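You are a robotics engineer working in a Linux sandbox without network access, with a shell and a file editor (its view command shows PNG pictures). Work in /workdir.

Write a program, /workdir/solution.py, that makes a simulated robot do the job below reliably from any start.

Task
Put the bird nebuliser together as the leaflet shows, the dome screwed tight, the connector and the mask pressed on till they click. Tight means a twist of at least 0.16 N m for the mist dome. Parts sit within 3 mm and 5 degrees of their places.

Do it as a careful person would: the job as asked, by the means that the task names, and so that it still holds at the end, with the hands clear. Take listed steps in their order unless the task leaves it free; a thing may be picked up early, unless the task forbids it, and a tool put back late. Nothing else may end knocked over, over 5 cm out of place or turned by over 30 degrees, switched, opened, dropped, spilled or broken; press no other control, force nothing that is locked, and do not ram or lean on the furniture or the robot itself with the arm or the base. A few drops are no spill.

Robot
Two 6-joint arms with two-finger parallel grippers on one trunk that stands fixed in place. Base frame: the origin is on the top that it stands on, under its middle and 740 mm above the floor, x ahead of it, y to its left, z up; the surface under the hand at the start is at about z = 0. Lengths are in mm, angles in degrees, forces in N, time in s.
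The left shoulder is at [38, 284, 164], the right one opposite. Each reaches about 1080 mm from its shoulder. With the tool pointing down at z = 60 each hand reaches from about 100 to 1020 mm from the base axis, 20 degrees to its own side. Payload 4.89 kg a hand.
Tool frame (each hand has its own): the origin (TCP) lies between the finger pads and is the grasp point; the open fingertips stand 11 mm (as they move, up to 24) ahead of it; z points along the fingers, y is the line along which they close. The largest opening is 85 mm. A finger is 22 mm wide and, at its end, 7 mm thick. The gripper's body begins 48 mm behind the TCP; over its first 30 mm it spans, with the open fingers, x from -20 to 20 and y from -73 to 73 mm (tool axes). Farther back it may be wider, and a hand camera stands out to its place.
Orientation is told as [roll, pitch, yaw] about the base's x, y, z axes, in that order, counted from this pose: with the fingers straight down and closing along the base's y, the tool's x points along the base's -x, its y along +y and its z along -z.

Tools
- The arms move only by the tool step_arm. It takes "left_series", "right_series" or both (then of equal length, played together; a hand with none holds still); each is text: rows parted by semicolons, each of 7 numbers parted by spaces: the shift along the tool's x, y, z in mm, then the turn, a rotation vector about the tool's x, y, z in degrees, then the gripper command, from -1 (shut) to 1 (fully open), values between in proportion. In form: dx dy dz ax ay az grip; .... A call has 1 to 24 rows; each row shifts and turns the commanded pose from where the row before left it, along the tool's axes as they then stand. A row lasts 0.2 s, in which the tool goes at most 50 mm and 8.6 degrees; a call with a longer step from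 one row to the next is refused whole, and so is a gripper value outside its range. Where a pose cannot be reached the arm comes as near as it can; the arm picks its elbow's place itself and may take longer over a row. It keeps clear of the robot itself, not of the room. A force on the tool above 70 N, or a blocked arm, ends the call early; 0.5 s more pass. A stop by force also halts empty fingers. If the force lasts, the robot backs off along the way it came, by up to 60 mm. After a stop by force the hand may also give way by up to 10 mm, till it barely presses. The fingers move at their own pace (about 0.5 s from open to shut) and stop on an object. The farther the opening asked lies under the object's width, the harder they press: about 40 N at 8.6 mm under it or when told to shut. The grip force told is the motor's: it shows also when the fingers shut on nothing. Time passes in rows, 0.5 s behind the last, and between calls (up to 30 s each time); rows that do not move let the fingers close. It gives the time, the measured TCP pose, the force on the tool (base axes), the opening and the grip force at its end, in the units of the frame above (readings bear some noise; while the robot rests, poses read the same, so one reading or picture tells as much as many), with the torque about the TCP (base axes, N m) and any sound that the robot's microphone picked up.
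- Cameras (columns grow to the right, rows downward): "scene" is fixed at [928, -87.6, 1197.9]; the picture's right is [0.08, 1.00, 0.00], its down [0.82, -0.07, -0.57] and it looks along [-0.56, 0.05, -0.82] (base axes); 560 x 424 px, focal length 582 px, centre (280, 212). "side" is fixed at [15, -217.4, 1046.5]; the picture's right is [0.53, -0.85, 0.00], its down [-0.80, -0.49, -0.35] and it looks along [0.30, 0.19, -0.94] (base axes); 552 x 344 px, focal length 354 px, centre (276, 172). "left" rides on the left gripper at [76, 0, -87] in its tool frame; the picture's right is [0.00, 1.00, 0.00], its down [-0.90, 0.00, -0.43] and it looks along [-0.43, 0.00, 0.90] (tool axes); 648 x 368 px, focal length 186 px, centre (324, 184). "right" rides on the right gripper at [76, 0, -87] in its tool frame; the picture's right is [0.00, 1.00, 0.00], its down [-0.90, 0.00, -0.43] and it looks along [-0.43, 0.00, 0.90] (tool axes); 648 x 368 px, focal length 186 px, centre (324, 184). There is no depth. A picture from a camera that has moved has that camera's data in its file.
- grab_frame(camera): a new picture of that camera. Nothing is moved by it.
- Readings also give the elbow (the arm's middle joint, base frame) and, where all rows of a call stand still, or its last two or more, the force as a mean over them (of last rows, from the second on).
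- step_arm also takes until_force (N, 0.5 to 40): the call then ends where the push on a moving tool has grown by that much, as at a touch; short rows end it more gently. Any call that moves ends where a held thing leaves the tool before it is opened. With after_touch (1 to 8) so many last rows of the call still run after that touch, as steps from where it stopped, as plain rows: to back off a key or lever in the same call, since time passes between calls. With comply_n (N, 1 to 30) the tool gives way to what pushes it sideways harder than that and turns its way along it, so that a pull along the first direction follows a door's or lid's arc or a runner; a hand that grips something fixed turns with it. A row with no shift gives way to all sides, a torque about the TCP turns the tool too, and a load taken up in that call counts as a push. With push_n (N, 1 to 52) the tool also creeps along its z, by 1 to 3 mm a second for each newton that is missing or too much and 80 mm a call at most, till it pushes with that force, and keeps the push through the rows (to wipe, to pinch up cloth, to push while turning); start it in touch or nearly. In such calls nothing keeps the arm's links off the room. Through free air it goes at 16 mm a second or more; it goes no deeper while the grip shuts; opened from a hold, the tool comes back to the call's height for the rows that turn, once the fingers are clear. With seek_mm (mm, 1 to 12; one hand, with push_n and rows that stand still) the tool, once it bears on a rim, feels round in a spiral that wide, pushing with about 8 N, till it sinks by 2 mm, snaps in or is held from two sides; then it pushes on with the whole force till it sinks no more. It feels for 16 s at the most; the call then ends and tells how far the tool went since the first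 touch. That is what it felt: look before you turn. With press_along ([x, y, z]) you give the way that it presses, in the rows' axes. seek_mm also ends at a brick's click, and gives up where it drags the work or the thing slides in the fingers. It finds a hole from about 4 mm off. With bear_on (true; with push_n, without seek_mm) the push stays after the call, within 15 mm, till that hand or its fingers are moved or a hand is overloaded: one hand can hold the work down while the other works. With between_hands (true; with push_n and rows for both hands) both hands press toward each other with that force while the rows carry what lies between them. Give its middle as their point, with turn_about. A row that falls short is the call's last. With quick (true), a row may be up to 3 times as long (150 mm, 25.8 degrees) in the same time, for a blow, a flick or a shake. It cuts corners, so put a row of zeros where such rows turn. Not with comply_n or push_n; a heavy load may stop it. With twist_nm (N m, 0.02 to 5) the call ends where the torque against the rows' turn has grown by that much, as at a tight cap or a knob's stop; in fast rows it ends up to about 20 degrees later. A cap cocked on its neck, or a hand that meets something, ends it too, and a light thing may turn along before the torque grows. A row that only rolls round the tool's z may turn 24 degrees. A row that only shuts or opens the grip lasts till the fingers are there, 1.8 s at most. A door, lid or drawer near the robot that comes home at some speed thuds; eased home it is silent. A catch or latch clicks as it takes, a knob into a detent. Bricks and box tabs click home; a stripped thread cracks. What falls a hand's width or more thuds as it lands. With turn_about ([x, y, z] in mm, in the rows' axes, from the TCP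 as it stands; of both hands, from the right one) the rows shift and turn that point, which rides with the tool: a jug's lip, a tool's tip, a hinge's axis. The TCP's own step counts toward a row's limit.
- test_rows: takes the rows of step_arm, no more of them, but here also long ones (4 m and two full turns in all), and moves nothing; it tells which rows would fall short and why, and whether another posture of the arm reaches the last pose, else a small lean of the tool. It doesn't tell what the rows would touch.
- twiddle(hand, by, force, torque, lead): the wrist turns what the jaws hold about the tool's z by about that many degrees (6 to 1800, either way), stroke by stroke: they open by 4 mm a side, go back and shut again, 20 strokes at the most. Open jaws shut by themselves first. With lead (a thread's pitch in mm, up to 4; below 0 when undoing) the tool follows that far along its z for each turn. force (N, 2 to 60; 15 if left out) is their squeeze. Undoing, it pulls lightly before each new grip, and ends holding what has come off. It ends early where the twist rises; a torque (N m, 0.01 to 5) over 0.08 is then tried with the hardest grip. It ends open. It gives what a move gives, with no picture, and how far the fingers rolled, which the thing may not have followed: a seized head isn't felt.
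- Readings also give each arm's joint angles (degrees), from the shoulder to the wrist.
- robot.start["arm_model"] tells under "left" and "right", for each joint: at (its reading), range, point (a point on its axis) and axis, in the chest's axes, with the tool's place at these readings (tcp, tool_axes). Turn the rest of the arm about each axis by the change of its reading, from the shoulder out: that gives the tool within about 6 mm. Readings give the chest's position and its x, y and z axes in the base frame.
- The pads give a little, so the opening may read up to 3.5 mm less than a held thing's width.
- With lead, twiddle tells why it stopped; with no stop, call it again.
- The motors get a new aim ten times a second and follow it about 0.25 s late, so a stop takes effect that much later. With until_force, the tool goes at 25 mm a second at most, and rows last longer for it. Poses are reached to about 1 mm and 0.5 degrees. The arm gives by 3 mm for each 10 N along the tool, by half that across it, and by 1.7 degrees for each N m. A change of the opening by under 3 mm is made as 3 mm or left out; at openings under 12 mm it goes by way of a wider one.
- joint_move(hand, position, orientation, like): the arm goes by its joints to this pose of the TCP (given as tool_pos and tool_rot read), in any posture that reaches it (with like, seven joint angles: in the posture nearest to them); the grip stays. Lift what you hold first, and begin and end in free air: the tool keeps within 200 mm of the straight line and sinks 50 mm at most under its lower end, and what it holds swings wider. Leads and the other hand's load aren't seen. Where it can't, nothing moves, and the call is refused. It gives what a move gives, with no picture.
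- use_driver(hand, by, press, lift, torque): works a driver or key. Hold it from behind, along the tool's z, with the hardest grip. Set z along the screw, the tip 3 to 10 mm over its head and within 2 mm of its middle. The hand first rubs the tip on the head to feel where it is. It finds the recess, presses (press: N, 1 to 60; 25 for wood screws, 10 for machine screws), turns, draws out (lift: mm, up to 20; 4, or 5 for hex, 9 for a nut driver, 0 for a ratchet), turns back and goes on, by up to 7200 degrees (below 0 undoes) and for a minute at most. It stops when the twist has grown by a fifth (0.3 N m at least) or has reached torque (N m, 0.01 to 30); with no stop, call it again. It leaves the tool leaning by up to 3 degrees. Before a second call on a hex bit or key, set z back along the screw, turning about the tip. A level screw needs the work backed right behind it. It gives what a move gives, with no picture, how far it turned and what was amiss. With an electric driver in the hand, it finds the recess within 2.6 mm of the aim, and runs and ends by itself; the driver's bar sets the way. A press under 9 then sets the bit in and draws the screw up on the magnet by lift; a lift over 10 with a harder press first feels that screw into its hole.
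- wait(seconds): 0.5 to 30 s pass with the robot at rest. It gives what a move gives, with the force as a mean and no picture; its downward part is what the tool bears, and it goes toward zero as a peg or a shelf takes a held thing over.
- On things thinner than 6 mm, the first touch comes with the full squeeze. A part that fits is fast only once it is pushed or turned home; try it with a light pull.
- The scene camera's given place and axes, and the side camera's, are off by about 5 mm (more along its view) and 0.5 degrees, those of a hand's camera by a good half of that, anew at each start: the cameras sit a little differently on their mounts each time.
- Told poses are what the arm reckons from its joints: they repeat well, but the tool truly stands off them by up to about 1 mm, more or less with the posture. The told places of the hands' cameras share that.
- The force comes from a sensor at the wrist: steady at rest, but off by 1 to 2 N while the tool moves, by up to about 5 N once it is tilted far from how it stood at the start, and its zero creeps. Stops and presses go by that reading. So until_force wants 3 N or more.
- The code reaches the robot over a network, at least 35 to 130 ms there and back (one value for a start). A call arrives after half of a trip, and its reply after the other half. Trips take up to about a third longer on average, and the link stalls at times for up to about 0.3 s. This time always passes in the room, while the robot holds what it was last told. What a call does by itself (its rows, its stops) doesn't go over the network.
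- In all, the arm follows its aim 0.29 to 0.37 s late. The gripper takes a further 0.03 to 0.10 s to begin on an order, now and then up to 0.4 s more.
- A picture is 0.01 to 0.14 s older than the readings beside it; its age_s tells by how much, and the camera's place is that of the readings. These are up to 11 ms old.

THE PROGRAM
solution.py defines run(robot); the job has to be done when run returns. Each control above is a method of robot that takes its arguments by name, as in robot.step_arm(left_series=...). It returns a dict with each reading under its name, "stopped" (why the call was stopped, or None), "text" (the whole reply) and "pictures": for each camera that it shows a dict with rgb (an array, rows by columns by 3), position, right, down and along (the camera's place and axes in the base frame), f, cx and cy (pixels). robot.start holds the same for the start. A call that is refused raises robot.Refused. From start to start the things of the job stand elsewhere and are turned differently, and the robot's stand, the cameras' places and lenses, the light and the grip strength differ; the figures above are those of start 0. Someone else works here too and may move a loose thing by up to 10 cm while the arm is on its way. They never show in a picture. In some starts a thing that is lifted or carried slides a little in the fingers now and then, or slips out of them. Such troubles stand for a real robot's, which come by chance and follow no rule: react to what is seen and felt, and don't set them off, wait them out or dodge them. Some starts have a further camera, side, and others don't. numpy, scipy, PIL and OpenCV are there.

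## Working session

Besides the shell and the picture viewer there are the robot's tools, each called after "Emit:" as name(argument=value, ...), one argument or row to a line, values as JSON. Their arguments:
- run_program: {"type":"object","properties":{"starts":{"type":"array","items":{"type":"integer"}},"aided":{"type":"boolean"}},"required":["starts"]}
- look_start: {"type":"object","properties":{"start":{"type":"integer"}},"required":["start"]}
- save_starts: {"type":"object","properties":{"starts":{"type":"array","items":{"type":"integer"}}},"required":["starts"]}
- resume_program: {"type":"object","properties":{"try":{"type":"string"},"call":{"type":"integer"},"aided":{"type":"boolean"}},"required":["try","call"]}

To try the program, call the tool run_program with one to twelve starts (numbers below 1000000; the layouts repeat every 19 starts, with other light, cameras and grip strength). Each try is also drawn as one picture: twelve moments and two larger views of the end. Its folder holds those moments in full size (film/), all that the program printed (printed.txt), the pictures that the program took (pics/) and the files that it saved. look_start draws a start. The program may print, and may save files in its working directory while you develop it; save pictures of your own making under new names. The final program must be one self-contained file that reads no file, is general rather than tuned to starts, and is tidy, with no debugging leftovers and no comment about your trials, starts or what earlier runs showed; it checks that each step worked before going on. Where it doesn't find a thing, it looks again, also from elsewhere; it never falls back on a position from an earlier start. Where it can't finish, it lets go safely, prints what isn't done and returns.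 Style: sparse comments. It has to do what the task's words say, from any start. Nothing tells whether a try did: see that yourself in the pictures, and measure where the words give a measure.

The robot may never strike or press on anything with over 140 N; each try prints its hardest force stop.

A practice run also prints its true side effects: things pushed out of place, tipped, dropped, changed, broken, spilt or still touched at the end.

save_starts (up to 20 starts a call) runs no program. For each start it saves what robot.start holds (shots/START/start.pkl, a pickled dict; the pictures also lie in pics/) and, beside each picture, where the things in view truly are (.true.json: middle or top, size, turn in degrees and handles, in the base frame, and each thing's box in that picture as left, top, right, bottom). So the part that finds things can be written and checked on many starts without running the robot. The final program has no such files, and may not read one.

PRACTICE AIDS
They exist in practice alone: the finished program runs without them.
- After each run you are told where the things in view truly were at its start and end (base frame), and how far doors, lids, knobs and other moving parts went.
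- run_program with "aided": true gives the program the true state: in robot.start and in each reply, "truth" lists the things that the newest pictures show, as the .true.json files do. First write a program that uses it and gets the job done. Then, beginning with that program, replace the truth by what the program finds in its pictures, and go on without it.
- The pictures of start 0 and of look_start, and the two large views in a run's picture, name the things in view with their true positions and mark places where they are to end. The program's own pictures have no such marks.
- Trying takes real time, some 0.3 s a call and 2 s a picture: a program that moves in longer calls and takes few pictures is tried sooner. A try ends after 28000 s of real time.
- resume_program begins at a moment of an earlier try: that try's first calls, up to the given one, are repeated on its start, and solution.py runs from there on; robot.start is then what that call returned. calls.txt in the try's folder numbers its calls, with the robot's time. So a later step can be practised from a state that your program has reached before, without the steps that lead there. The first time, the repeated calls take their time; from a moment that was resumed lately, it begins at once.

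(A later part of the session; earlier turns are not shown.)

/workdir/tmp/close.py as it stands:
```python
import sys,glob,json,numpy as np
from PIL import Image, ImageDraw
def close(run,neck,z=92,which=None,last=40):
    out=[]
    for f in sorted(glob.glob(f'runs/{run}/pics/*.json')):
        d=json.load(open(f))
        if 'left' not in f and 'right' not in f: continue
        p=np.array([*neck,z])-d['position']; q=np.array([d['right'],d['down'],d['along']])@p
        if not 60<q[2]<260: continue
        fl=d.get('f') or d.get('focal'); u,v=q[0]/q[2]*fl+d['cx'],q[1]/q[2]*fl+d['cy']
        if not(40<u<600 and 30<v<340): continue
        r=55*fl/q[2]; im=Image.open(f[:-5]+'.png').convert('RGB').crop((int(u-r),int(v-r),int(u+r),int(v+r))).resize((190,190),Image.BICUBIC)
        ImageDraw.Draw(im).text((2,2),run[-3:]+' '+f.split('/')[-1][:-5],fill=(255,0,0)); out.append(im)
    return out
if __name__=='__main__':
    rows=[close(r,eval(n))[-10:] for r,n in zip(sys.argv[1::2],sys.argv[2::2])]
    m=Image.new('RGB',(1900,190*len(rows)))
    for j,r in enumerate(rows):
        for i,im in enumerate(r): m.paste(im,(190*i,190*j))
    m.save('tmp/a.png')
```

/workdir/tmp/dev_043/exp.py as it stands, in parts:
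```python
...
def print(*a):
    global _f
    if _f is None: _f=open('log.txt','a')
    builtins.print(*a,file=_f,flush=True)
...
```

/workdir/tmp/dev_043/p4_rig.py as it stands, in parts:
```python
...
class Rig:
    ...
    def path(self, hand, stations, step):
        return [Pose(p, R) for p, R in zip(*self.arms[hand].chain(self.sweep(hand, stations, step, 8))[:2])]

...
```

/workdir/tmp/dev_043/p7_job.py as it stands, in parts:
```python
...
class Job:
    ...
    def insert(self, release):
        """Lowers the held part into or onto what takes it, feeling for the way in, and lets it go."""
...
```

Emit:
run_program(
  starts=[155,156,157,158,159,160,161,162,163,164,165,166],
)

```text
start 155: the program ran to its end; ended at 493 s after 306 calls; force stops 0; side effects: none; picture: runs/044_start155/film.png
truly, at the start (base frame, mm): medicine cup middle [338.0, 280.0, 16.0], turned 89.0 degrees; mist baffle middle [294.0, -146.0, 13.0], turned 107.0 degrees; mist dome middle [136.0, -177.0, 29.0], turned 0.0 degrees; ribbed connector middle [261.0, 308.0, 15.0], turned -6.0 degrees; beak mask middle [147.0, -263.0, 30.0], turned 76.0 degrees; leaflet middle [507.0, -44.0, 133.0], turned -76.0 degrees
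truly, at the end (base frame, mm): medicine cup middle [278.0, 60.0, 66.0], turned 44.0 degrees; mist baffle middle [277.0, 61.0, 88.0], turned 134.0 degrees; mist dome middle [278.0, 60.0, 91.0], turned 43.0 degrees; ribbed connector middle [278.0, 60.0, 140.0], turned 140.0 degrees; beak mask middle [278.0, 60.0, 181.0], turned -104.0 degrees
The medicine cup is in place.
The mist baffle is in place.
The mist dome is in place.
The ribbed connector is in place.
The beak mask is in place.

start 156: the program ran to its end; ended at 509 s after 350 calls; force stops 0; side effects: none; picture: runs/044_start156/film.png
truly, at the start (base frame, mm): medicine cup middle [310.0, 183.0, 16.0], turned -20.0 degrees; mist baffle middle [392.0, -67.0, 13.0], turned -26.0 degrees; mist dome middle [352.0, -227.0, 29.0], turned 54.0 degrees; ribbed connector middle [235.0, -1.0, 15.0], turned 52.0 degrees; beak mask middle [180.0, -109.0, 30.0], turned 59.0 degrees; leaflet middle [608.0, -49.0, 133.0], turned -70.0 degrees
truly, at the end (base frame, mm): medicine cup middle [328.0, 10.0, 66.0], turned -10.0 degrees; mist baffle middle [329.0, 10.0, 88.0], turned -102.0 degrees; mist dome middle [328.0, 10.0, 91.0], turned -144.0 degrees; ribbed connector middle [328.0, 10.0, 140.0], turned -32.0 degrees; beak mask middle [328.0, 10.0, 181.0], turned 59.0 degrees
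The medicine cup is in place.
The mist baffle is in place.
The mist dome is in place.
Trying again: stopped in row 3 (right hand): the held thing left the tool.
The ribbed connector is in place.
The beak mask is in place.

start 157: the program ran to its end; ended at 430 s after 275 calls; force stops 0; side effects: none; picture: runs/044_start157/film.png
truly, at the start (base frame, mm): medicine cup middle [397.0, 253.0, 16.0], turned 137.0 degrees; mist baffle middle [250.0, -187.0, 13.0], turned 76.0 degrees; mist dome middle [426.0, -227.0, 29.0], turned -179.0 degrees; ribbed connector middle [298.0, 266.0, 15.0], turned -132.0 degrees; beak mask middle [300.0, -23.0, 30.0], turned 98.0 degrees; leaflet middle [610.0, 123.0, 133.0], turned -97.0 degrees
truly, at the end (base frame, mm): medicine cup middle [328.0, 60.0, 66.0], turned 93.0 degrees; mist baffle middle [328.0, 61.0, 88.0], turned 91.0 degrees; mist dome middle [328.0, 60.0, 91.0], turned -138.0 degrees; ribbed connector middle [328.0, 60.0, 140.0], turned 151.0 degrees; beak mask middle [328.0, 60.0, 181.0], turned -22.0 degrees
The medicine cup is in place.
The mist baffle is in place.
The mist dome is in place.
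The ribbed connector is in place.
The beak mask is in place.

start 158: the program ran to its end; ended at 512 s after 318 calls; force stops 0; side effects: none; picture: runs/044_start158/film.png
truly, at the start (base frame, mm): medicine cup middle [187.0, 284.0, 16.0], turned 142.0 degrees; mist baffle middle [341.0, -192.0, 13.0], turned -72.0 degrees; mist dome middle [337.0, -311.0, 29.0], turned 178.0 degrees; ribbed connector middle [114.0, 133.0, 15.0], turned -38.0 degrees; beak mask middle [175.0, -196.0, 30.0], turned 36.0 degrees; leaflet middle [520.0, 18.0, 133.0], turned -89.0 degrees; leaflet middle [848.0, 10.0, 133.0], turned 90.0 degrees
truly, at the end (base frame, mm): medicine cup middle [228.0, 10.0, 66.0], turned -86.0 degrees; mist baffle middle [228.0, 10.0, 88.0], turned -28.0 degrees; mist dome middle [228.0, 10.0, 91.0], turned -129.0 degrees; ribbed connector middle [228.0, 10.0, 140.0], turned 149.0 degrees; beak mask middle [228.0, 10.0, 181.0], turned 53.0 degrees
Trying again: the medicine cup is not where it was.
The medicine cup is in place.
The mist baffle is in place.
The mist dome is in place.
The ribbed connector is in place.
The beak mask is in place.

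start 159: the program ran to its end; ended at 424 s after 274 calls; force stops 0; side effects: none; picture: runs/044_start159/film.png
truly, at the start (base frame, mm): medicine cup middle [340.0, 220.0, 16.0], turned 156.0 degrees; mist baffle middle [286.0, 133.0, 13.0], turned -69.0 degrees; mist dome middle [380.0, -147.0, 29.0], turned -167.0 degrees; ribbed connector middle [219.0, 128.0, 15.0], turned 58.0 degrees; beak mask middle [165.0, -223.0, 30.0], turned 66.0 degrees; leaflet middle [545.0, -73.0, 133.0], turned -91.0 degrees
truly, at the end (base frame, mm): medicine cup middle [278.0, -40.0, 66.0], turned 125.0 degrees; mist baffle middle [278.0, -40.0, 88.0], turned -84.0 degrees; mist dome middle [278.0, -40.0, 91.0], turned 145.0 degrees; ribbed connector middle [278.0, -40.0, 140.0], turned 126.0 degrees; beak mask middle [278.0, -40.0, 181.0], turned 159.0 degrees
The medicine cup is in place.
The mist baffle is in place.
The mist dome is in place.
The ribbed connector is in place.
The beak mask is in place.

start 160: the program ran to its end; ended at 725 s after 498 calls; force stops 0; side effects: none; picture: runs/044_start160/film.png
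truly, at the start (base frame, mm): medicine cup middle [432.0, 297.0, 16.0], turned 123.0 degrees; mist baffle middle [358.0, -86.0, 13.0], turned 86.0 degrees; mist dome middle [434.0, 14.0, 29.0], turned 70.0 degrees; ribbed connector middle [434.0, 174.0, 15.0], turned 173.0 degrees; beak mask middle [424.0, -291.0, 30.0], turned 71.0 degrees; leaflet middle [611.0, 40.0, 133.0], turned -91.0 degrees; leaflet middle [948.0, 60.0, 133.0], turned 90.0 degrees
truly, at the end (base frame, mm): medicine cup middle [328.0, 61.0, 66.0], turned -35.0 degrees; mist baffle middle [328.0, 60.0, 88.0], turned 100.0 degrees; mist dome middle [328.0, 60.0, 91.0], turned 73.0 degrees; ribbed connector middle [328.0, 60.0, 140.0], turned 10.0 degrees; beak mask middle [328.0, 60.0, 181.0], turned 118.0 degrees
Trying again: stopped in row 8 (left hand): the held thing left the tool.
Trying again: stopped in row 15 (left hand): the held thing left the tool.
The medicine cup is in place.
The mist baffle is in place.
Trying again: stopped in row 3 (right hand): the held thing left the tool.
Trying again: the mist dome is not to be made out in the fingers.
The mist dome is in place.
The ribbed connector is in place.
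The beak mask is in place.

start 161: the program ran to its end; ended at 487 s after 303 calls; force stops 0; side effects: none; picture: runs/044_start161/film.png
truly, at the start (base frame, mm): medicine cup middle [290.0, 195.0, 16.0], turned -48.0 degrees; mist baffle middle [287.0, -237.0, 13.0], turned 120.0 degrees; mist dome middle [79.0, -130.0, 29.0], turned -123.0 degrees; ribbed connector middle [132.0, 218.0, 15.0], turned 5.0 degrees; beak mask middle [446.0, -315.0, 30.0], turned 164.0 degrees; leaflet middle [465.0, 141.0, 133.0], turned -94.0 degrees
truly, at the end (base frame, mm): medicine cup middle [278.0, 10.0, 66.0], turned -79.0 degrees; mist baffle middle [278.0, 10.0, 88.0], turned 152.0 degrees; mist dome middle [278.0, 10.0, 91.0], turned -121.0 degrees; ribbed connector middle [278.0, 10.0, 140.0], turned 130.0 degrees; beak mask middle [278.0, 10.0, 181.0], turned -156.0 degrees
The medicine cup is in place.
The mist baffle is in place.
The mist dome is in place.
The ribbed connector is in place.
The beak mask is in place.

start 162: the program ran to its end; ended at 481 s after 314 calls; force stops 0; side effects: none; picture: runs/044_start162/film.png
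truly, at the start (base frame, mm): medicine cup middle [425.0, 146.0, 16.0], turned -85.0 degrees; mist baffle middle [111.0, 1.0, 13.0], turned 52.0 degrees; mist dome middle [322.0, -186.0, 29.0], turned -163.0 degrees; ribbed connector middle [197.0, 105.0, 15.0], turned -50.0 degrees; beak mask middle [205.0, -312.0, 30.0], turned -58.0 degrees; leaflet middle [606.0, 118.0, 133.0], turned -98.0 degrees
truly, at the end (base frame, mm): medicine cup middle [328.0, 10.0, 66.0], turned -127.0 degrees; mist baffle middle [328.0, 10.0, 88.0], turned -173.0 degrees; mist dome middle [328.0, 10.0, 91.0], turned 1.0 degrees; ribbed connector middle [328.0, 10.0, 140.0], turned 155.0 degrees; beak mask middle [328.0, 10.0, 181.0], turned 135.0 degrees
The medicine cup is in place.
The mist baffle is in place.
The mist dome is in place.
Trying again: the ribbed connector is not where it was.
The ribbed connector is in place.
The beak mask is in place.

start 163: the program ran to its end; ended at 559 s after 361 calls; force stops 0; side effects: none; picture: runs/044_start163/film.png
truly, at the start (base frame, mm): medicine cup middle [340.0, 379.0, 16.0], turned -95.0 degrees; mist baffle middle [117.0, -130.0, 13.0], turned -126.0 degrees; mist dome middle [83.0, 96.0, 29.0], turned 111.0 degrees; ribbed connector middle [204.0, 298.0, 15.0], turned -179.0 degrees; beak mask middle [290.0, -22.0, 30.0], turned -20.0 degrees; leaflet middle [516.0, 42.0, 133.0], turned -81.0 degrees; leaflet middle [848.0, 60.0, 133.0], turned 90.0 degrees
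truly, at the end (base frame, mm): medicine cup middle [228.0, 60.0, 66.0], turned -159.0 degrees; mist baffle middle [228.0, 60.0, 88.0], turned -112.0 degrees; mist dome middle [228.0, 60.0, 91.0], turned 15.0 degrees; ribbed connector middle [228.0, 60.0, 140.0], turned 166.0 degrees; beak mask middle [228.0, 60.0, 181.0], turned 26.0 degrees
The medicine cup is in place.
The mist baffle is in place.
The mist dome is in place.
The ribbed connector is in place.
The beak mask is in place.

start 164: the program ran to its end; ended at 554 s after 359 calls; force stops 0; side effects: none; picture: runs/044_start164/film.png
truly, at the start (base frame, mm): medicine cup middle [435.0, 290.0, 16.0], turned -164.0 degrees; mist baffle middle [546.0, -81.0, 13.0], turned -3.0 degrees; mist dome middle [229.0, 9.0, 29.0], turned -27.0 degrees; ribbed connector middle [179.0, 357.0, 15.0], turned -164.0 degrees; beak mask middle [388.0, -47.0, 30.0], turned -88.0 degrees; leaflet middle [593.0, 219.0, 133.0], turned -91.0 degrees
truly, at the end (base frame, mm): medicine cup middle [328.0, 110.0, 66.0], turned 165.0 degrees; mist baffle middle [328.0, 109.0, 88.0], turned 45.0 degrees; mist dome middle [328.0, 110.0, 91.0], turned -32.0 degrees; ribbed connector middle [328.0, 110.0, 140.0], turned 144.0 degrees; beak mask middle [328.0, 110.0, 181.0], turned -74.0 degrees
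The medicine cup is in place.
Trying again: the mist baffle is not where it was.
The mist baffle is in place.
The mist dome is in place.
The ribbed connector is in place.
The beak mask is in place.

start 165: the program ran to its end; ended at 489 s after 323 calls; force stops 0; side effects: none; picture: runs/044_start165/film.png
truly, at the start (base frame, mm): medicine cup middle [309.0, -116.0, 16.0], turned 54.0 degrees; mist baffle middle [98.0, -278.0, 13.0], turned 102.0 degrees; mist dome middle [87.0, -150.0, 29.0], turned -99.0 degrees; ribbed connector middle [82.0, 101.0, 15.0], turned 0.0 degrees; beak mask middle [283.0, -246.0, 30.0], turned 147.0 degrees; leaflet middle [493.0, -148.0, 133.0], turned -92.0 degrees
truly, at the end (base frame, mm): medicine cup middle [229.0, -40.0, 66.0], turned 133.0 degrees; mist baffle middle [228.0, -40.0, 88.0], turned -108.0 degrees; mist dome middle [228.0, -40.0, 91.0], turned 123.0 degrees; ribbed connector middle [228.0, -40.0, 140.0], turned 130.0 degrees; beak mask middle [228.0, -40.0, 181.0], turned 177.0 degrees
Trying again: the medicine cup is not where it was.
The medicine cup is in place.
The mist baffle is in place.
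The mist dome is in place.
The ribbed connector is in place.
The beak mask is in place.

start 166: the program ran to its end; ended at 464 s after 301 calls; force stops 0; side effects: none; picture: runs/044_start166/film.png
truly, at the start (base frame, mm): medicine cup middle [424.0, 174.0, 16.0], turned -148.0 degrees; mist baffle middle [206.0, 138.0, 13.0], turned -130.0 degrees; mist dome middle [419.0, -78.0, 29.0], turned 157.0 degrees; ribbed connector middle [151.0, 270.0, 15.0], turned 36.0 degrees; beak mask middle [305.0, -83.0, 30.0], turned 163.0 degrees; leaflet middle [612.0, 103.0, 133.0], turned -84.0 degrees
truly, at the end (base frame, mm): medicine cup middle [328.0, 60.0, 66.0], turned -178.0 degrees; mist baffle middle [328.0, 60.0, 88.0], turned -128.0 degrees; mist dome middle [328.0, 60.0, 91.0], turned -132.0 degrees; ribbed connector middle [328.0, 60.0, 140.0], turned 144.0 degrees; beak mask middle [328.0, 60.0, 181.0], turned -180.0 degrees
The medicine cup is in place.
The mist baffle is in place.
The mist dome is in place.
The ribbed connector is in place.
The beak mask is in place.
```

Emit:
run_program(
  starts=[70411,83207,129954,250118,333871,404040,517263,602995,748126,811307,905512,998431],
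)

```text
start 70411: the program ran to its end; ended at 458 s after 292 calls; force stops 0; side effects: none; picture: runs/045_start70411/film.png
truly, at the start (base frame, mm): medicine cup middle [284.0, -96.0, 16.0], turned 90.0 degrees; mist baffle middle [109.0, -48.0, 13.0], turned -110.0 degrees; mist dome middle [264.0, -190.0, 29.0], turned 107.0 degrees; ribbed connector middle [253.0, 389.0, 15.0], turned 14.0 degrees; beak mask middle [317.0, -314.0, 30.0], turned 52.0 degrees; leaflet middle [470.0, 31.0, 133.0], turned -91.0 degrees; leaflet middle [848.0, 10.0, 133.0], turned 90.0 degrees
truly, at the end (base frame, mm): medicine cup middle [229.0, 10.0, 66.0], turned 59.0 degrees; mist baffle middle [229.0, 10.0, 88.0], turned 172.0 degrees; mist dome middle [228.0, 10.0, 91.0], turned -143.0 degrees; ribbed connector middle [228.0, 10.0, 140.0], turned 130.0 degrees; beak mask middle [228.0, 10.0, 181.0], turned 108.0 degrees
The medicine cup is in place.
The mist baffle is in place.
The mist dome is in place.
The ribbed connector is in place.
The beak mask is in place.

start 83207: the program ran to its end; ended at 468 s after 300 calls; force stops 0; side effects: none; picture: runs/045_start83207/film.png
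truly, at the start (base frame, mm): medicine cup middle [187.0, 284.0, 16.0], turned 142.0 degrees; mist baffle middle [341.0, -192.0, 13.0], turned -72.0 degrees; mist dome middle [337.0, -311.0, 29.0], turned 178.0 degrees; ribbed connector middle [114.0, 133.0, 15.0], turned -38.0 degrees; beak mask middle [175.0, -196.0, 30.0], turned 36.0 degrees; leaflet middle [520.0, 18.0, 133.0], turned -89.0 degrees
truly, at the end (base frame, mm): medicine cup middle [228.0, 10.0, 66.0], turned -37.0 degrees; mist baffle middle [229.0, 10.0, 88.0], turned -42.0 degrees; mist dome middle [228.0, 10.0, 91.0], turned -113.0 degrees; ribbed connector middle [228.0, 10.0, 140.0], turned 150.0 degrees; beak mask middle [228.0, 10.0, 181.0], turned 58.0 degrees
The medicine cup is in place.
The mist baffle is in place.
The mist dome is in place.
The ribbed connector is in place.
The beak mask is in place.

start 129954: the program ran to its end; ended at 484 s after 307 calls; force stops 0; side effects: none; picture: runs/045_start129954/film.png
truly, at the start (base frame, mm): medicine cup middle [309.0, -116.0, 16.0], turned 54.0 degrees; mist baffle middle [98.0, -278.0, 13.0], turned 102.0 degrees; mist dome middle [87.0, -150.0, 29.0], turned -99.0 degrees; ribbed connector middle [82.0, 101.0, 15.0], turned 0.0 degrees; beak mask middle [283.0, -246.0, 30.0], turned 147.0 degrees; leaflet middle [493.0, -148.0, 133.0], turned -92.0 degrees
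truly, at the end (base frame, mm): medicine cup middle [229.0, -40.0, 66.0], turned 114.0 degrees; mist baffle middle [228.0, -40.0, 88.0], turned -110.0 degrees; mist dome middle [228.0, -40.0, 91.0], turned 112.0 degrees; ribbed connector middle [228.0, -40.0, 140.0], turned 130.0 degrees; beak mask middle [228.0, -40.0, 181.0], turned 177.0 degrees
The medicine cup is in place.
The mist baffle is in place.
The mist dome is in place.
The ribbed connector is in place.
The beak mask is in place.

start 250118: the program ran to its end; ended at 460 s after 303 calls; force stops 0; side effects: none; picture: runs/045_start250118/film.png
truly, at the start (base frame, mm): medicine cup middle [381.0, 181.0, 16.0], turned -77.0 degrees; mist baffle middle [357.0, -265.0, 13.0], turned 141.0 degrees; mist dome middle [289.0, -146.0, 29.0], turned -132.0 degrees; ribbed connector middle [408.0, 338.0, 15.0], turned -108.0 degrees; beak mask middle [411.0, -114.0, 30.0], turned 99.0 degrees; leaflet middle [573.0, -124.0, 133.0], turned -90.0 degrees
truly, at the end (base frame, mm): medicine cup middle [328.0, -40.0, 66.0], turned -111.0 degrees; mist baffle middle [328.0, -40.0, 88.0], turned -174.0 degrees; mist dome middle [328.0, -40.0, 91.0], turned -25.0 degrees; ribbed connector middle [328.0, -40.0, 140.0], turned 130.0 degrees; beak mask middle [328.0, -40.0, 181.0], turned 32.0 degrees
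The medicine cup is in place.
The mist baffle is in place.
The mist dome is in place.
The ribbed connector is in place.
The beak mask is in place.

start 333871: the program ran to its end; ended at 481 s after 304 calls; force stops 0; side effects: none; picture: runs/045_start333871/film.png
truly, at the start (base frame, mm): medicine cup middle [338.0, 280.0, 16.0], turned 89.0 degrees; mist baffle middle [294.0, -146.0, 13.0], turned 107.0 degrees; mist dome middle [136.0, -177.0, 29.0], turned 0.0 degrees; ribbed connector middle [261.0, 308.0, 15.0], turned -6.0 degrees; beak mask middle [147.0, -263.0, 30.0], turned 76.0 degrees; leaflet middle [507.0, -44.0, 133.0], turned -76.0 degrees
truly, at the end (base frame, mm): medicine cup middle [279.0, 60.0, 66.0], turned 43.0 degrees; mist baffle middle [278.0, 60.0, 88.0], turned 135.0 degrees; mist dome middle [278.0, 60.0, 91.0], turned 30.0 degrees; ribbed connector middle [278.0, 60.0, 140.0], turned 139.0 degrees; beak mask middle [279.0, 60.0, 181.0], turned -116.0 degrees
The medicine cup is in place.
The mist baffle is in place.
The mist dome is in place.
The ribbed connector is in place.
The beak mask is in place.

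start 404040: the program ran to its end; ended at 455 s after 287 calls; force stops 0; side effects: none; picture: runs/045_start404040/film.png
truly, at the start (base frame, mm): medicine cup middle [397.0, 253.0, 16.0], turned 137.0 degrees; mist baffle middle [250.0, -187.0, 13.0], turned 76.0 degrees; mist dome middle [426.0, -227.0, 29.0], turned -179.0 degrees; ribbed connector middle [298.0, 266.0, 15.0], turned -132.0 degrees; beak mask middle [300.0, -23.0, 30.0], turned 98.0 degrees; leaflet middle [610.0, 123.0, 133.0], turned -97.0 degrees
truly, at the end (base frame, mm): medicine cup middle [328.0, 60.0, 66.0], turned 50.0 degrees; mist dome middle [328.0, 60.0, 91.0], turned -136.0 degrees; ribbed connector middle [328.0, 60.0, 140.0], turned 135.0 degrees; beak mask middle [328.0, 60.0, 181.0], turned -20.0 degrees
Trying again: the medicine cup is not where it was.
The medicine cup is in place.
The mist baffle is in place.
The mist dome is in place.
The ribbed connector is in place.
The beak mask is in place.

start 517263: the program ran to its end; ended at 438 s after 275 calls; force stops 0; side effects: none; picture: runs/045_start517263/film.png
truly, at the start (base frame, mm): medicine cup middle [340.0, 220.0, 16.0], turned 156.0 degrees; mist baffle middle [286.0, 133.0, 13.0], turned -69.0 degrees; mist dome middle [380.0, -147.0, 29.0], turned -167.0 degrees; ribbed connector middle [219.0, 128.0, 15.0], turned 58.0 degrees; beak mask middle [165.0, -223.0, 30.0], turned 66.0 degrees; leaflet middle [545.0, -73.0, 133.0], turned -91.0 degrees
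truly, at the end (base frame, mm): medicine cup middle [278.0, -41.0, 66.0], turned 124.0 degrees; mist baffle middle [278.0, -41.0, 88.0], turned -96.0 degrees; mist dome middle [278.0, -40.0, 91.0], turned 148.0 degrees; ribbed connector middle [278.0, -40.0, 140.0], turned 125.0 degrees; beak mask middle [278.0, -40.0, 181.0], turned 156.0 degrees
The medicine cup is in place.
The mist baffle is in place.
The mist dome is in place.
The ribbed connector is in place.
The beak mask is in place.

start 602995: the program ran to its end; ended at 559 s after 349 calls; force stops 0; side effects: none; picture: runs/045_start602995/film.png
truly, at the start (base frame, mm): medicine cup middle [340.0, 379.0, 16.0], turned -95.0 degrees; mist baffle middle [117.0, -130.0, 13.0], turned -126.0 degrees; mist dome middle [83.0, 96.0, 29.0], turned 111.0 degrees; ribbed connector middle [204.0, 298.0, 15.0], turned -179.0 degrees; beak mask middle [290.0, -22.0, 30.0], turned -20.0 degrees; leaflet middle [516.0, 42.0, 133.0], turned -81.0 degrees; leaflet middle [848.0, 60.0, 133.0], turned 90.0 degrees
truly, at the end (base frame, mm): medicine cup middle [228.0, 60.0, 66.0], turned 56.0 degrees; mist baffle middle [228.0, 60.0, 88.0], turned -113.0 degrees; mist dome middle [228.0, 60.0, 91.0], turned -32.0 degrees; ribbed connector middle [228.0, 60.0, 140.0], turned 128.0 degrees; beak mask middle [228.0, 60.0, 181.0], turned 27.0 degrees
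Trying again: the medicine cup is not where it was.
The medicine cup is in place.
The mist baffle is in place.
The mist dome is in place.
The ribbed connector is in place.
The beak mask is in place.

start 748126: the program ran to its end; ended at 460 s after 308 calls; force stops 0; side effects: none; picture: runs/045_start748126/film.png
truly, at the start (base frame, mm): medicine cup middle [324.0, 234.0, 16.0], turned -136.0 degrees; mist baffle middle [230.0, -64.0, 13.0], turned 15.0 degrees; mist dome middle [384.0, -37.0, 29.0], turned 74.0 degrees; ribbed connector middle [194.0, 265.0, 15.0], turned -16.0 degrees; beak mask middle [263.0, -156.0, 30.0], turned 125.0 degrees; leaflet middle [541.0, 139.0, 133.0], turned -92.0 degrees
truly, at the end (base frame, mm): medicine cup middle [328.0, 60.0, 66.0], turned -179.0 degrees; mist baffle middle [328.0, 61.0, 88.0], turned 15.0 degrees; mist dome middle [328.0, 60.0, 91.0], turned -146.0 degrees; ribbed connector middle [328.0, 60.0, 140.0], turned 147.0 degrees; beak mask middle [328.0, 60.0, 181.0], turned -25.0 degrees
The medicine cup is in place.
The mist baffle is in place.
The mist dome is in place.
The ribbed connector is in place.
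The beak mask is in place.

start 811307: the program ran to its end; ended at 423 s after 274 calls; force stops 0; side effects: none; picture: runs/045_start811307/film.png
truly, at the start (base frame, mm): medicine cup middle [340.0, 220.0, 16.0], turned 156.0 degrees; mist baffle middle [286.0, 133.0, 13.0], turned -69.0 degrees; mist dome middle [380.0, -147.0, 29.0], turned -167.0 degrees; ribbed connector middle [219.0, 128.0, 15.0], turned 58.0 degrees; beak mask middle [165.0, -223.0, 30.0], turned 66.0 degrees; leaflet middle [545.0, -73.0, 133.0], turned -91.0 degrees; leaflet middle [898.0, -40.0, 133.0], turned 90.0 degrees
truly, at the end (base frame, mm): medicine cup middle [278.0, -40.0, 66.0], turned 127.0 degrees; mist baffle middle [278.0, -40.0, 88.0], turned -83.0 degrees; mist dome middle [278.0, -40.0, 91.0], turned 146.0 degrees; ribbed connector middle [278.0, -40.0, 140.0], turned 124.0 degrees; beak mask middle [279.0, -40.0, 181.0], turned 147.0 degrees
The medicine cup is in place.
The mist baffle is in place.
The mist dome is in place.
The ribbed connector is in place.
The beak mask is in place.

start 905512: the program ran to its end; ended at 610 s after 396 calls; force stops 0; side effects: none; picture: runs/045_start905512/film.png
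truly, at the start (base frame, mm): medicine cup middle [425.0, 146.0, 16.0], turned -85.0 degrees; mist baffle middle [111.0, 1.0, 13.0], turned 52.0 degrees; mist dome middle [322.0, -186.0, 29.0], turned -163.0 degrees; ribbed connector middle [197.0, 105.0, 15.0], turned -50.0 degrees; beak mask middle [205.0, -312.0, 30.0], turned -58.0 degrees; leaflet middle [606.0, 118.0, 133.0], turned -98.0 degrees
truly, at the end (base frame, mm): medicine cup middle [328.0, 10.0, 66.0], turned -131.0 degrees; mist dome middle [328.0, 10.0, 91.0], turned 8.0 degrees; ribbed connector middle [328.0, 10.0, 140.0], turned 129.0 degrees; beak mask middle [328.0, 10.0, 181.0], turned 136.0 degrees
The medicine cup is in place.
Trying again: the mist baffle is not where it was.
The mist baffle is in place.
The mist dome is in place.
Trying again: the ribbed connector has shifted in the fingers.
Trying again: stopped in row 3 (right hand): the held thing left the tool.
The ribbed connector is in place.
The beak mask is in place.

start 998431: the program ran to its end; ended at 512 s after 324 calls; force stops 0; side effects: none; picture: runs/045_start998431/film.png
truly, at the start (base frame, mm): medicine cup middle [428.0, 89.0, 16.0], turned 155.0 degrees; mist baffle middle [244.0, -172.0, 13.0], turned 22.0 degrees; mist dome middle [127.0, -14.0, 29.0], turned 129.0 degrees; ribbed connector middle [307.0, 281.0, 15.0], turned 25.0 degrees; beak mask middle [410.0, -330.0, 30.0], turned -117.0 degrees; leaflet middle [582.0, -63.0, 133.0], turned -91.0 degrees
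truly, at the end (base frame, mm): medicine cup middle [328.0, -40.0, 66.0], turned 106.0 degrees; mist baffle middle [328.0, -39.0, 88.0], turned 101.0 degrees; mist dome middle [328.0, -40.0, 91.0], turned -143.0 degrees; ribbed connector middle [328.0, -40.0, 140.0], turned 135.0 degrees; beak mask middle [328.0, -40.0, 181.0], turned -71.0 degrees
The medicine cup is in place.
Trying again: the mist baffle is not where it was.
The mist baffle is in place.
The mist dome is in place.
The ribbed connector is in place.
The beak mask is in place.
```

```bash
cd /workdir && cmp solution.py tmp/final_043.py && echo same && wc -l solution.py && python3 -m py_compile solution.py && grep -n -i -E "truth|open\(|pickle|spy|start [0-9]|imwrite|\.save\(" solution.py | head; python3 tmp/close.py 045_start404040 328,60 045_start905512 328,10; ls
```

```text
same
1750 solution.py
__pycache__
dev
pics
runs
shots
solution.py
start0
tmp
```

View /workdir/tmp/a.png

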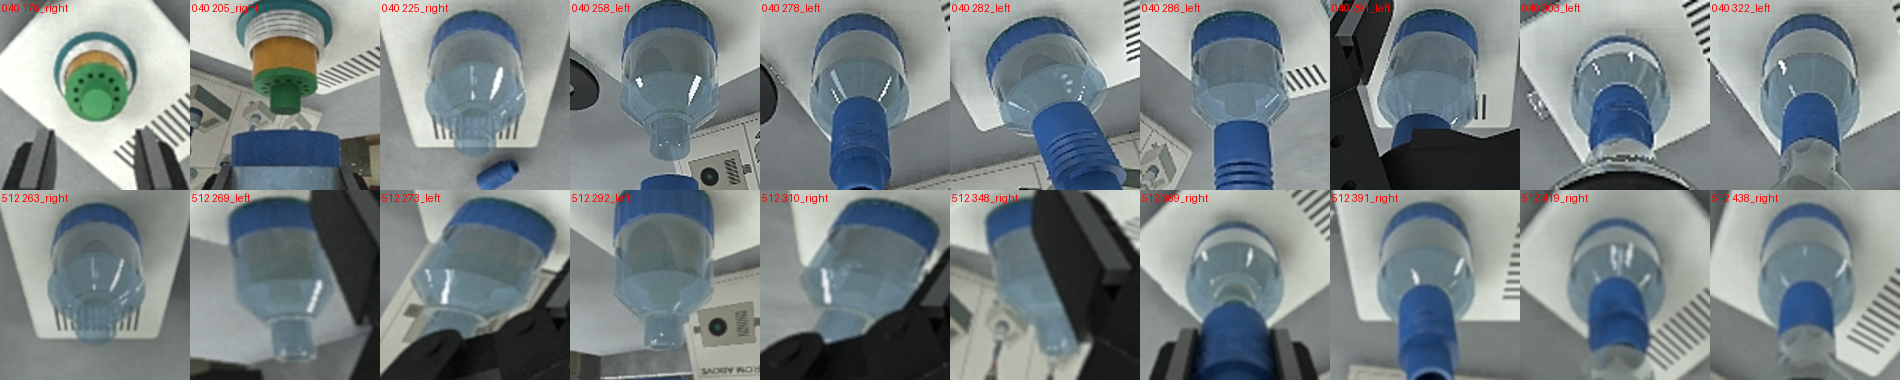

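```bash
cd /workdir && cat tmp/close.py; ls runs | tail -40; ls runs/045_start404040; cat runs/045_start404040/printed.txt; cat runs/045_start905512/printed.txt
```

```text
import sys,glob,json,numpy as np
from PIL import Image, ImageDraw
def close(run,neck,z=92,which=None,last=40):
    out=[]
    for f in sorted(glob.glob(f'runs/{run}/pics/*.json')):
        d=json.load(open(f))
        if 'left' not in f and 'right' not in f: continue
        p=np.array([*neck,z])-d['position']; q=np.array([d['right'],d['down'],d['along']])@p
        if not 60<q[2]<260: continue
        fl=d.get('f') or d.get('focal'); u,v=q[0]/q[2]*fl+d['cx'],q[1]/q[2]*fl+d['cy']
        if not(40<u<600 and 30<v<340): continue
        r=55*fl/q[2]; im=Image.open(f[:-5]+'.png').convert('RGB').crop((int(u-r),int(v-r),int(u+r),int(v+r))).resize((190,190),Image.BICUBIC)
        ImageDraw.Draw(im).text((2,2),run[-3:]+' '+f.split('/')[-1][:-5],fill=(255,0,0)); out.append(im)
    return out
if __name__=='__main__':
    rows=[close(r,eval(n))[-10:] for r,n in zip(sys.argv[1::2],sys.argv[2::2])]
    m=Image.new('RGB',(1900,190*len(rows)))
    for j,r in enumerate(rows):
        for i,im in enumerate(r): m.paste(im,(190*i,190*j))
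    m.save('tmp/a.png')
041_start141
041_start142
041_start143
042_start134
043_start134
043_start144
043_start145
043_start146
043_start147
043_start148
043_start149
043_start150
043_start151
043_start152
043_start153
043_start154
044_start155
044_start156
044_start157
044_start158
044_start159
044_start160
044_start161
044_start162
044_start163
044_start164
044_start165
044_start166
045_start129954
045_start250118
045_start333871
045_start404040
045_start517263
045_start602995
045_start70411
045_start748126
045_start811307
045_start83207
045_start905512
045_start998431
calls.txt
film
film.png
pics
printed.txt
solution.py
Trying again: the medicine cup is not where it was.
The medicine cup is in place.
The mist baffle is in place.
The mist dome is in place.
The ribbed connector is in place.
The beak mask is in place.
The medicine cup is in place.
Trying again: the mist baffle is not where it was.
The mist baffle is in place.
The mist dome is in place.
Trying again: the ribbed connector has shifted in the fingers.
Trying again: stopped in row 3 (right hand): the held thing left the tool.
The ribbed connector is in place.
The beak mask is in place.
```

```bash
cd /workdir && python3 - <<'E'
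import sys,glob
sys.path.insert(0,'tmp')
from close import close
from PIL import Image, ImageDraw
r=close('045_start905512',(328,10))[:10]
m=Image.new('RGB',(1900,190))
for i,im in enumerate(r): m.paste(im,(190*i,0))
m.save('tmp/b.png')
fs=sorted(glob.glob('runs/04[345]_*/film.png'))
print(len(fs), Image.open(fs[0]).size)
W,H=330,250
m=Image.new('RGB',(W*6,H*6))
for i,f in enumerate(fs):
    im=Image.open(f).convert('RGB').crop((56,600,584,1000)).resize((W,H),Image.LANCZOS)
    ImageDraw.Draw(im).text((2,H-12),f.split('/')[1],fill=(255,0,0))
    m.paste(im,(W*(i%6),H*(i//6)))
m.save('tmp/c.png')
E
```

```text
36 (1280, 1000)
```

View /workdir/tmp/b.png

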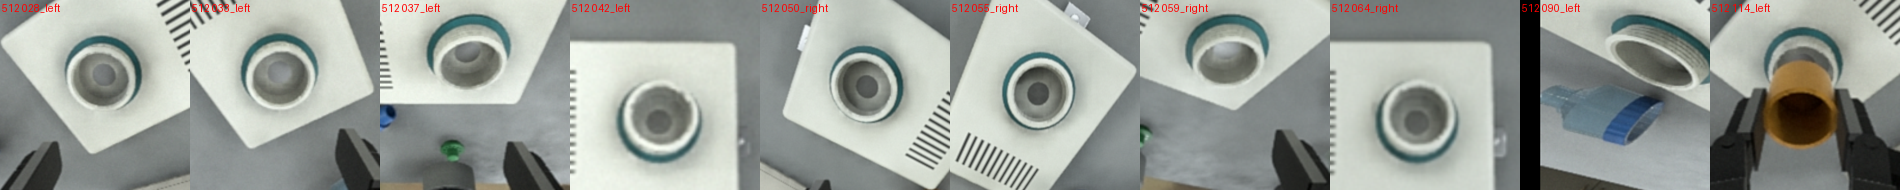

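View /workdir/tmp/c.png

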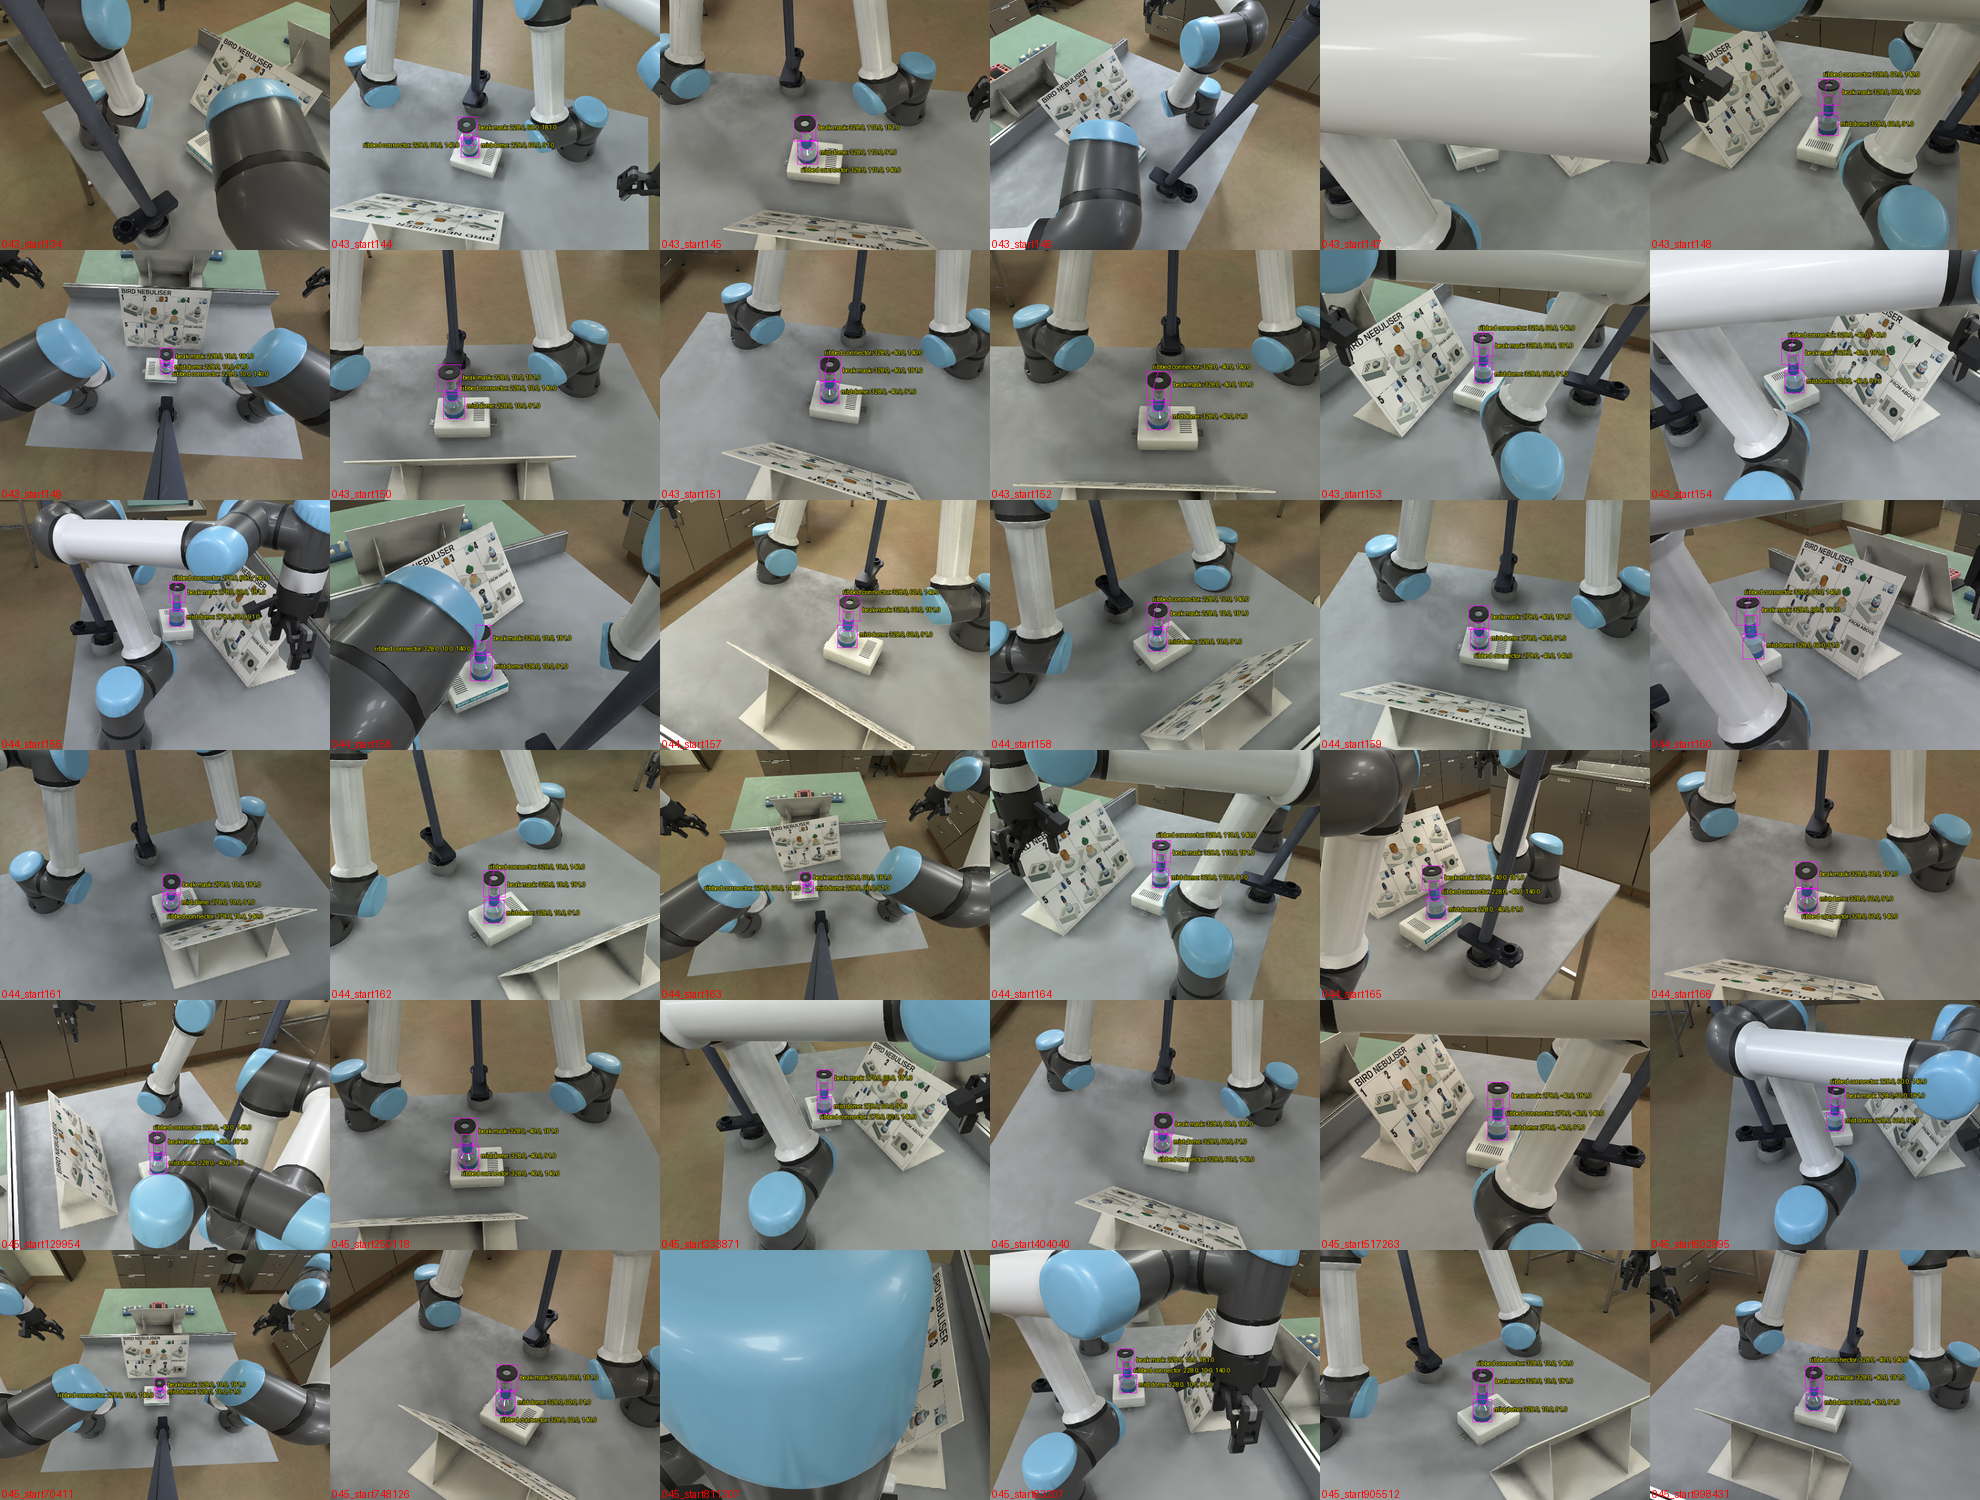

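```bash
cd /workdir && python3 - <<'E'
import sys,glob
sys.path.insert(0,'tmp')
from close import close
from PIL import Image, ImageDraw
r=close('045_start905512',(328,10))[10:20]
m=Image.new('RGB',(1900,190+380))
for i,im in enumerate(r): m.paste(im,(190*i,0))
for i,n in enumerate(['043_start134','043_start146','043_start147','045_start811307']):
    im=Image.open(f'runs/{n}/film.png').convert('RGB').crop((640,600,1280,1000)).resize((475,297),Image.LANCZOS)
    ImageDraw.Draw(im).text((2,2),n,fill=(255,0,0))
    m.paste(im,(475*i,200))
m.save('tmp/b.png')
E
grep -h "Trying again" runs/04[345]_*/printed.txt | sed 's/row [0-9]* ([a-z]* hand)/row/' | sort | uniq -c; for d in runs/04[345]_*; do cmp -s $d/solution.py solution.py || echo differs $d; done; grep -L "beak mask is in place" runs/04[345]_*/printed.txt
```

```text
     10 Trying again: stopped in row: the held thing left the tool.
      6 Trying again: the medicine cup is not where it was.
      5 Trying again: the mist baffle is not where it was.
      1 Trying again: the mist dome is not to be made out in the fingers.
      3 Trying again: the mist dome is not where it was.
      1 Trying again: the ribbed connector has shifted in the fingers.
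      1 Trying again: the ribbed connector is not where it was.
```

View /workdir/tmp/b.png

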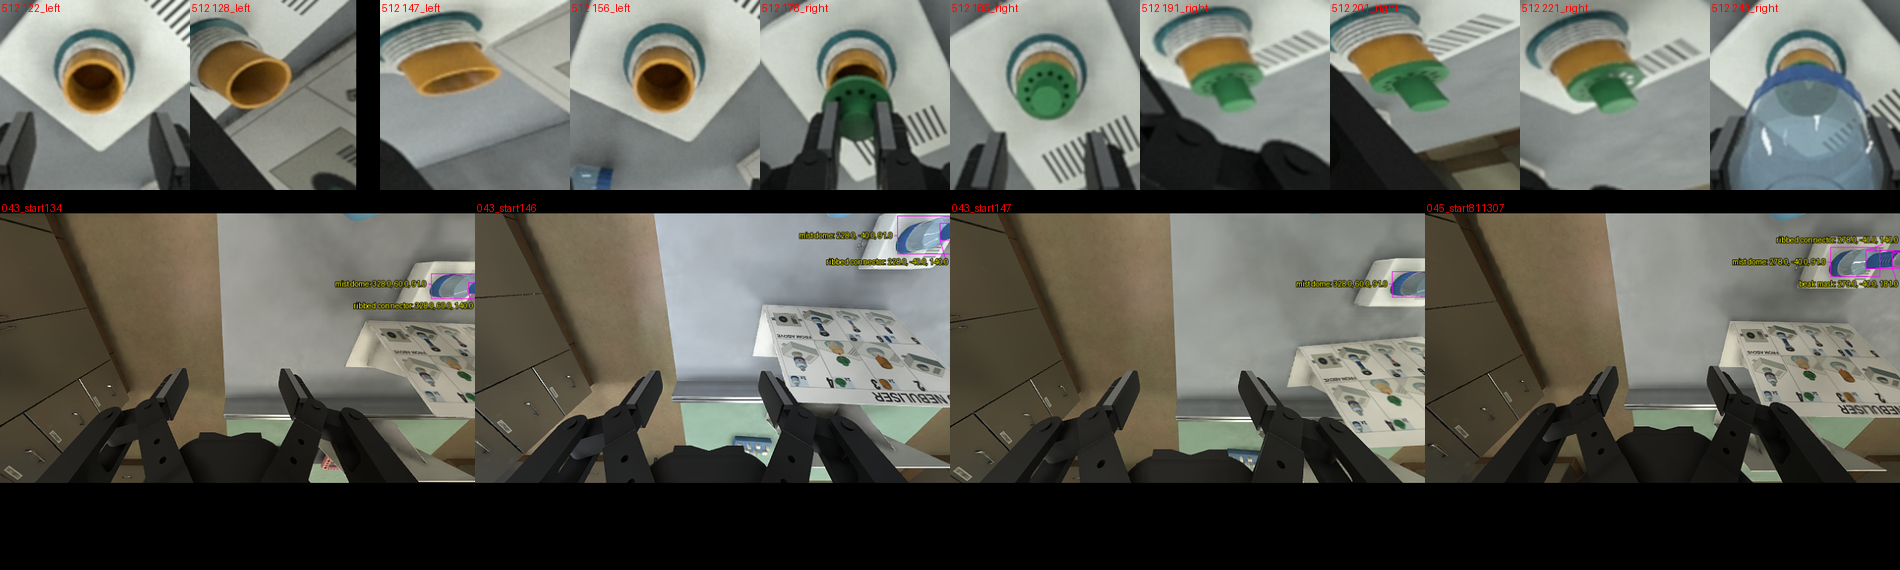

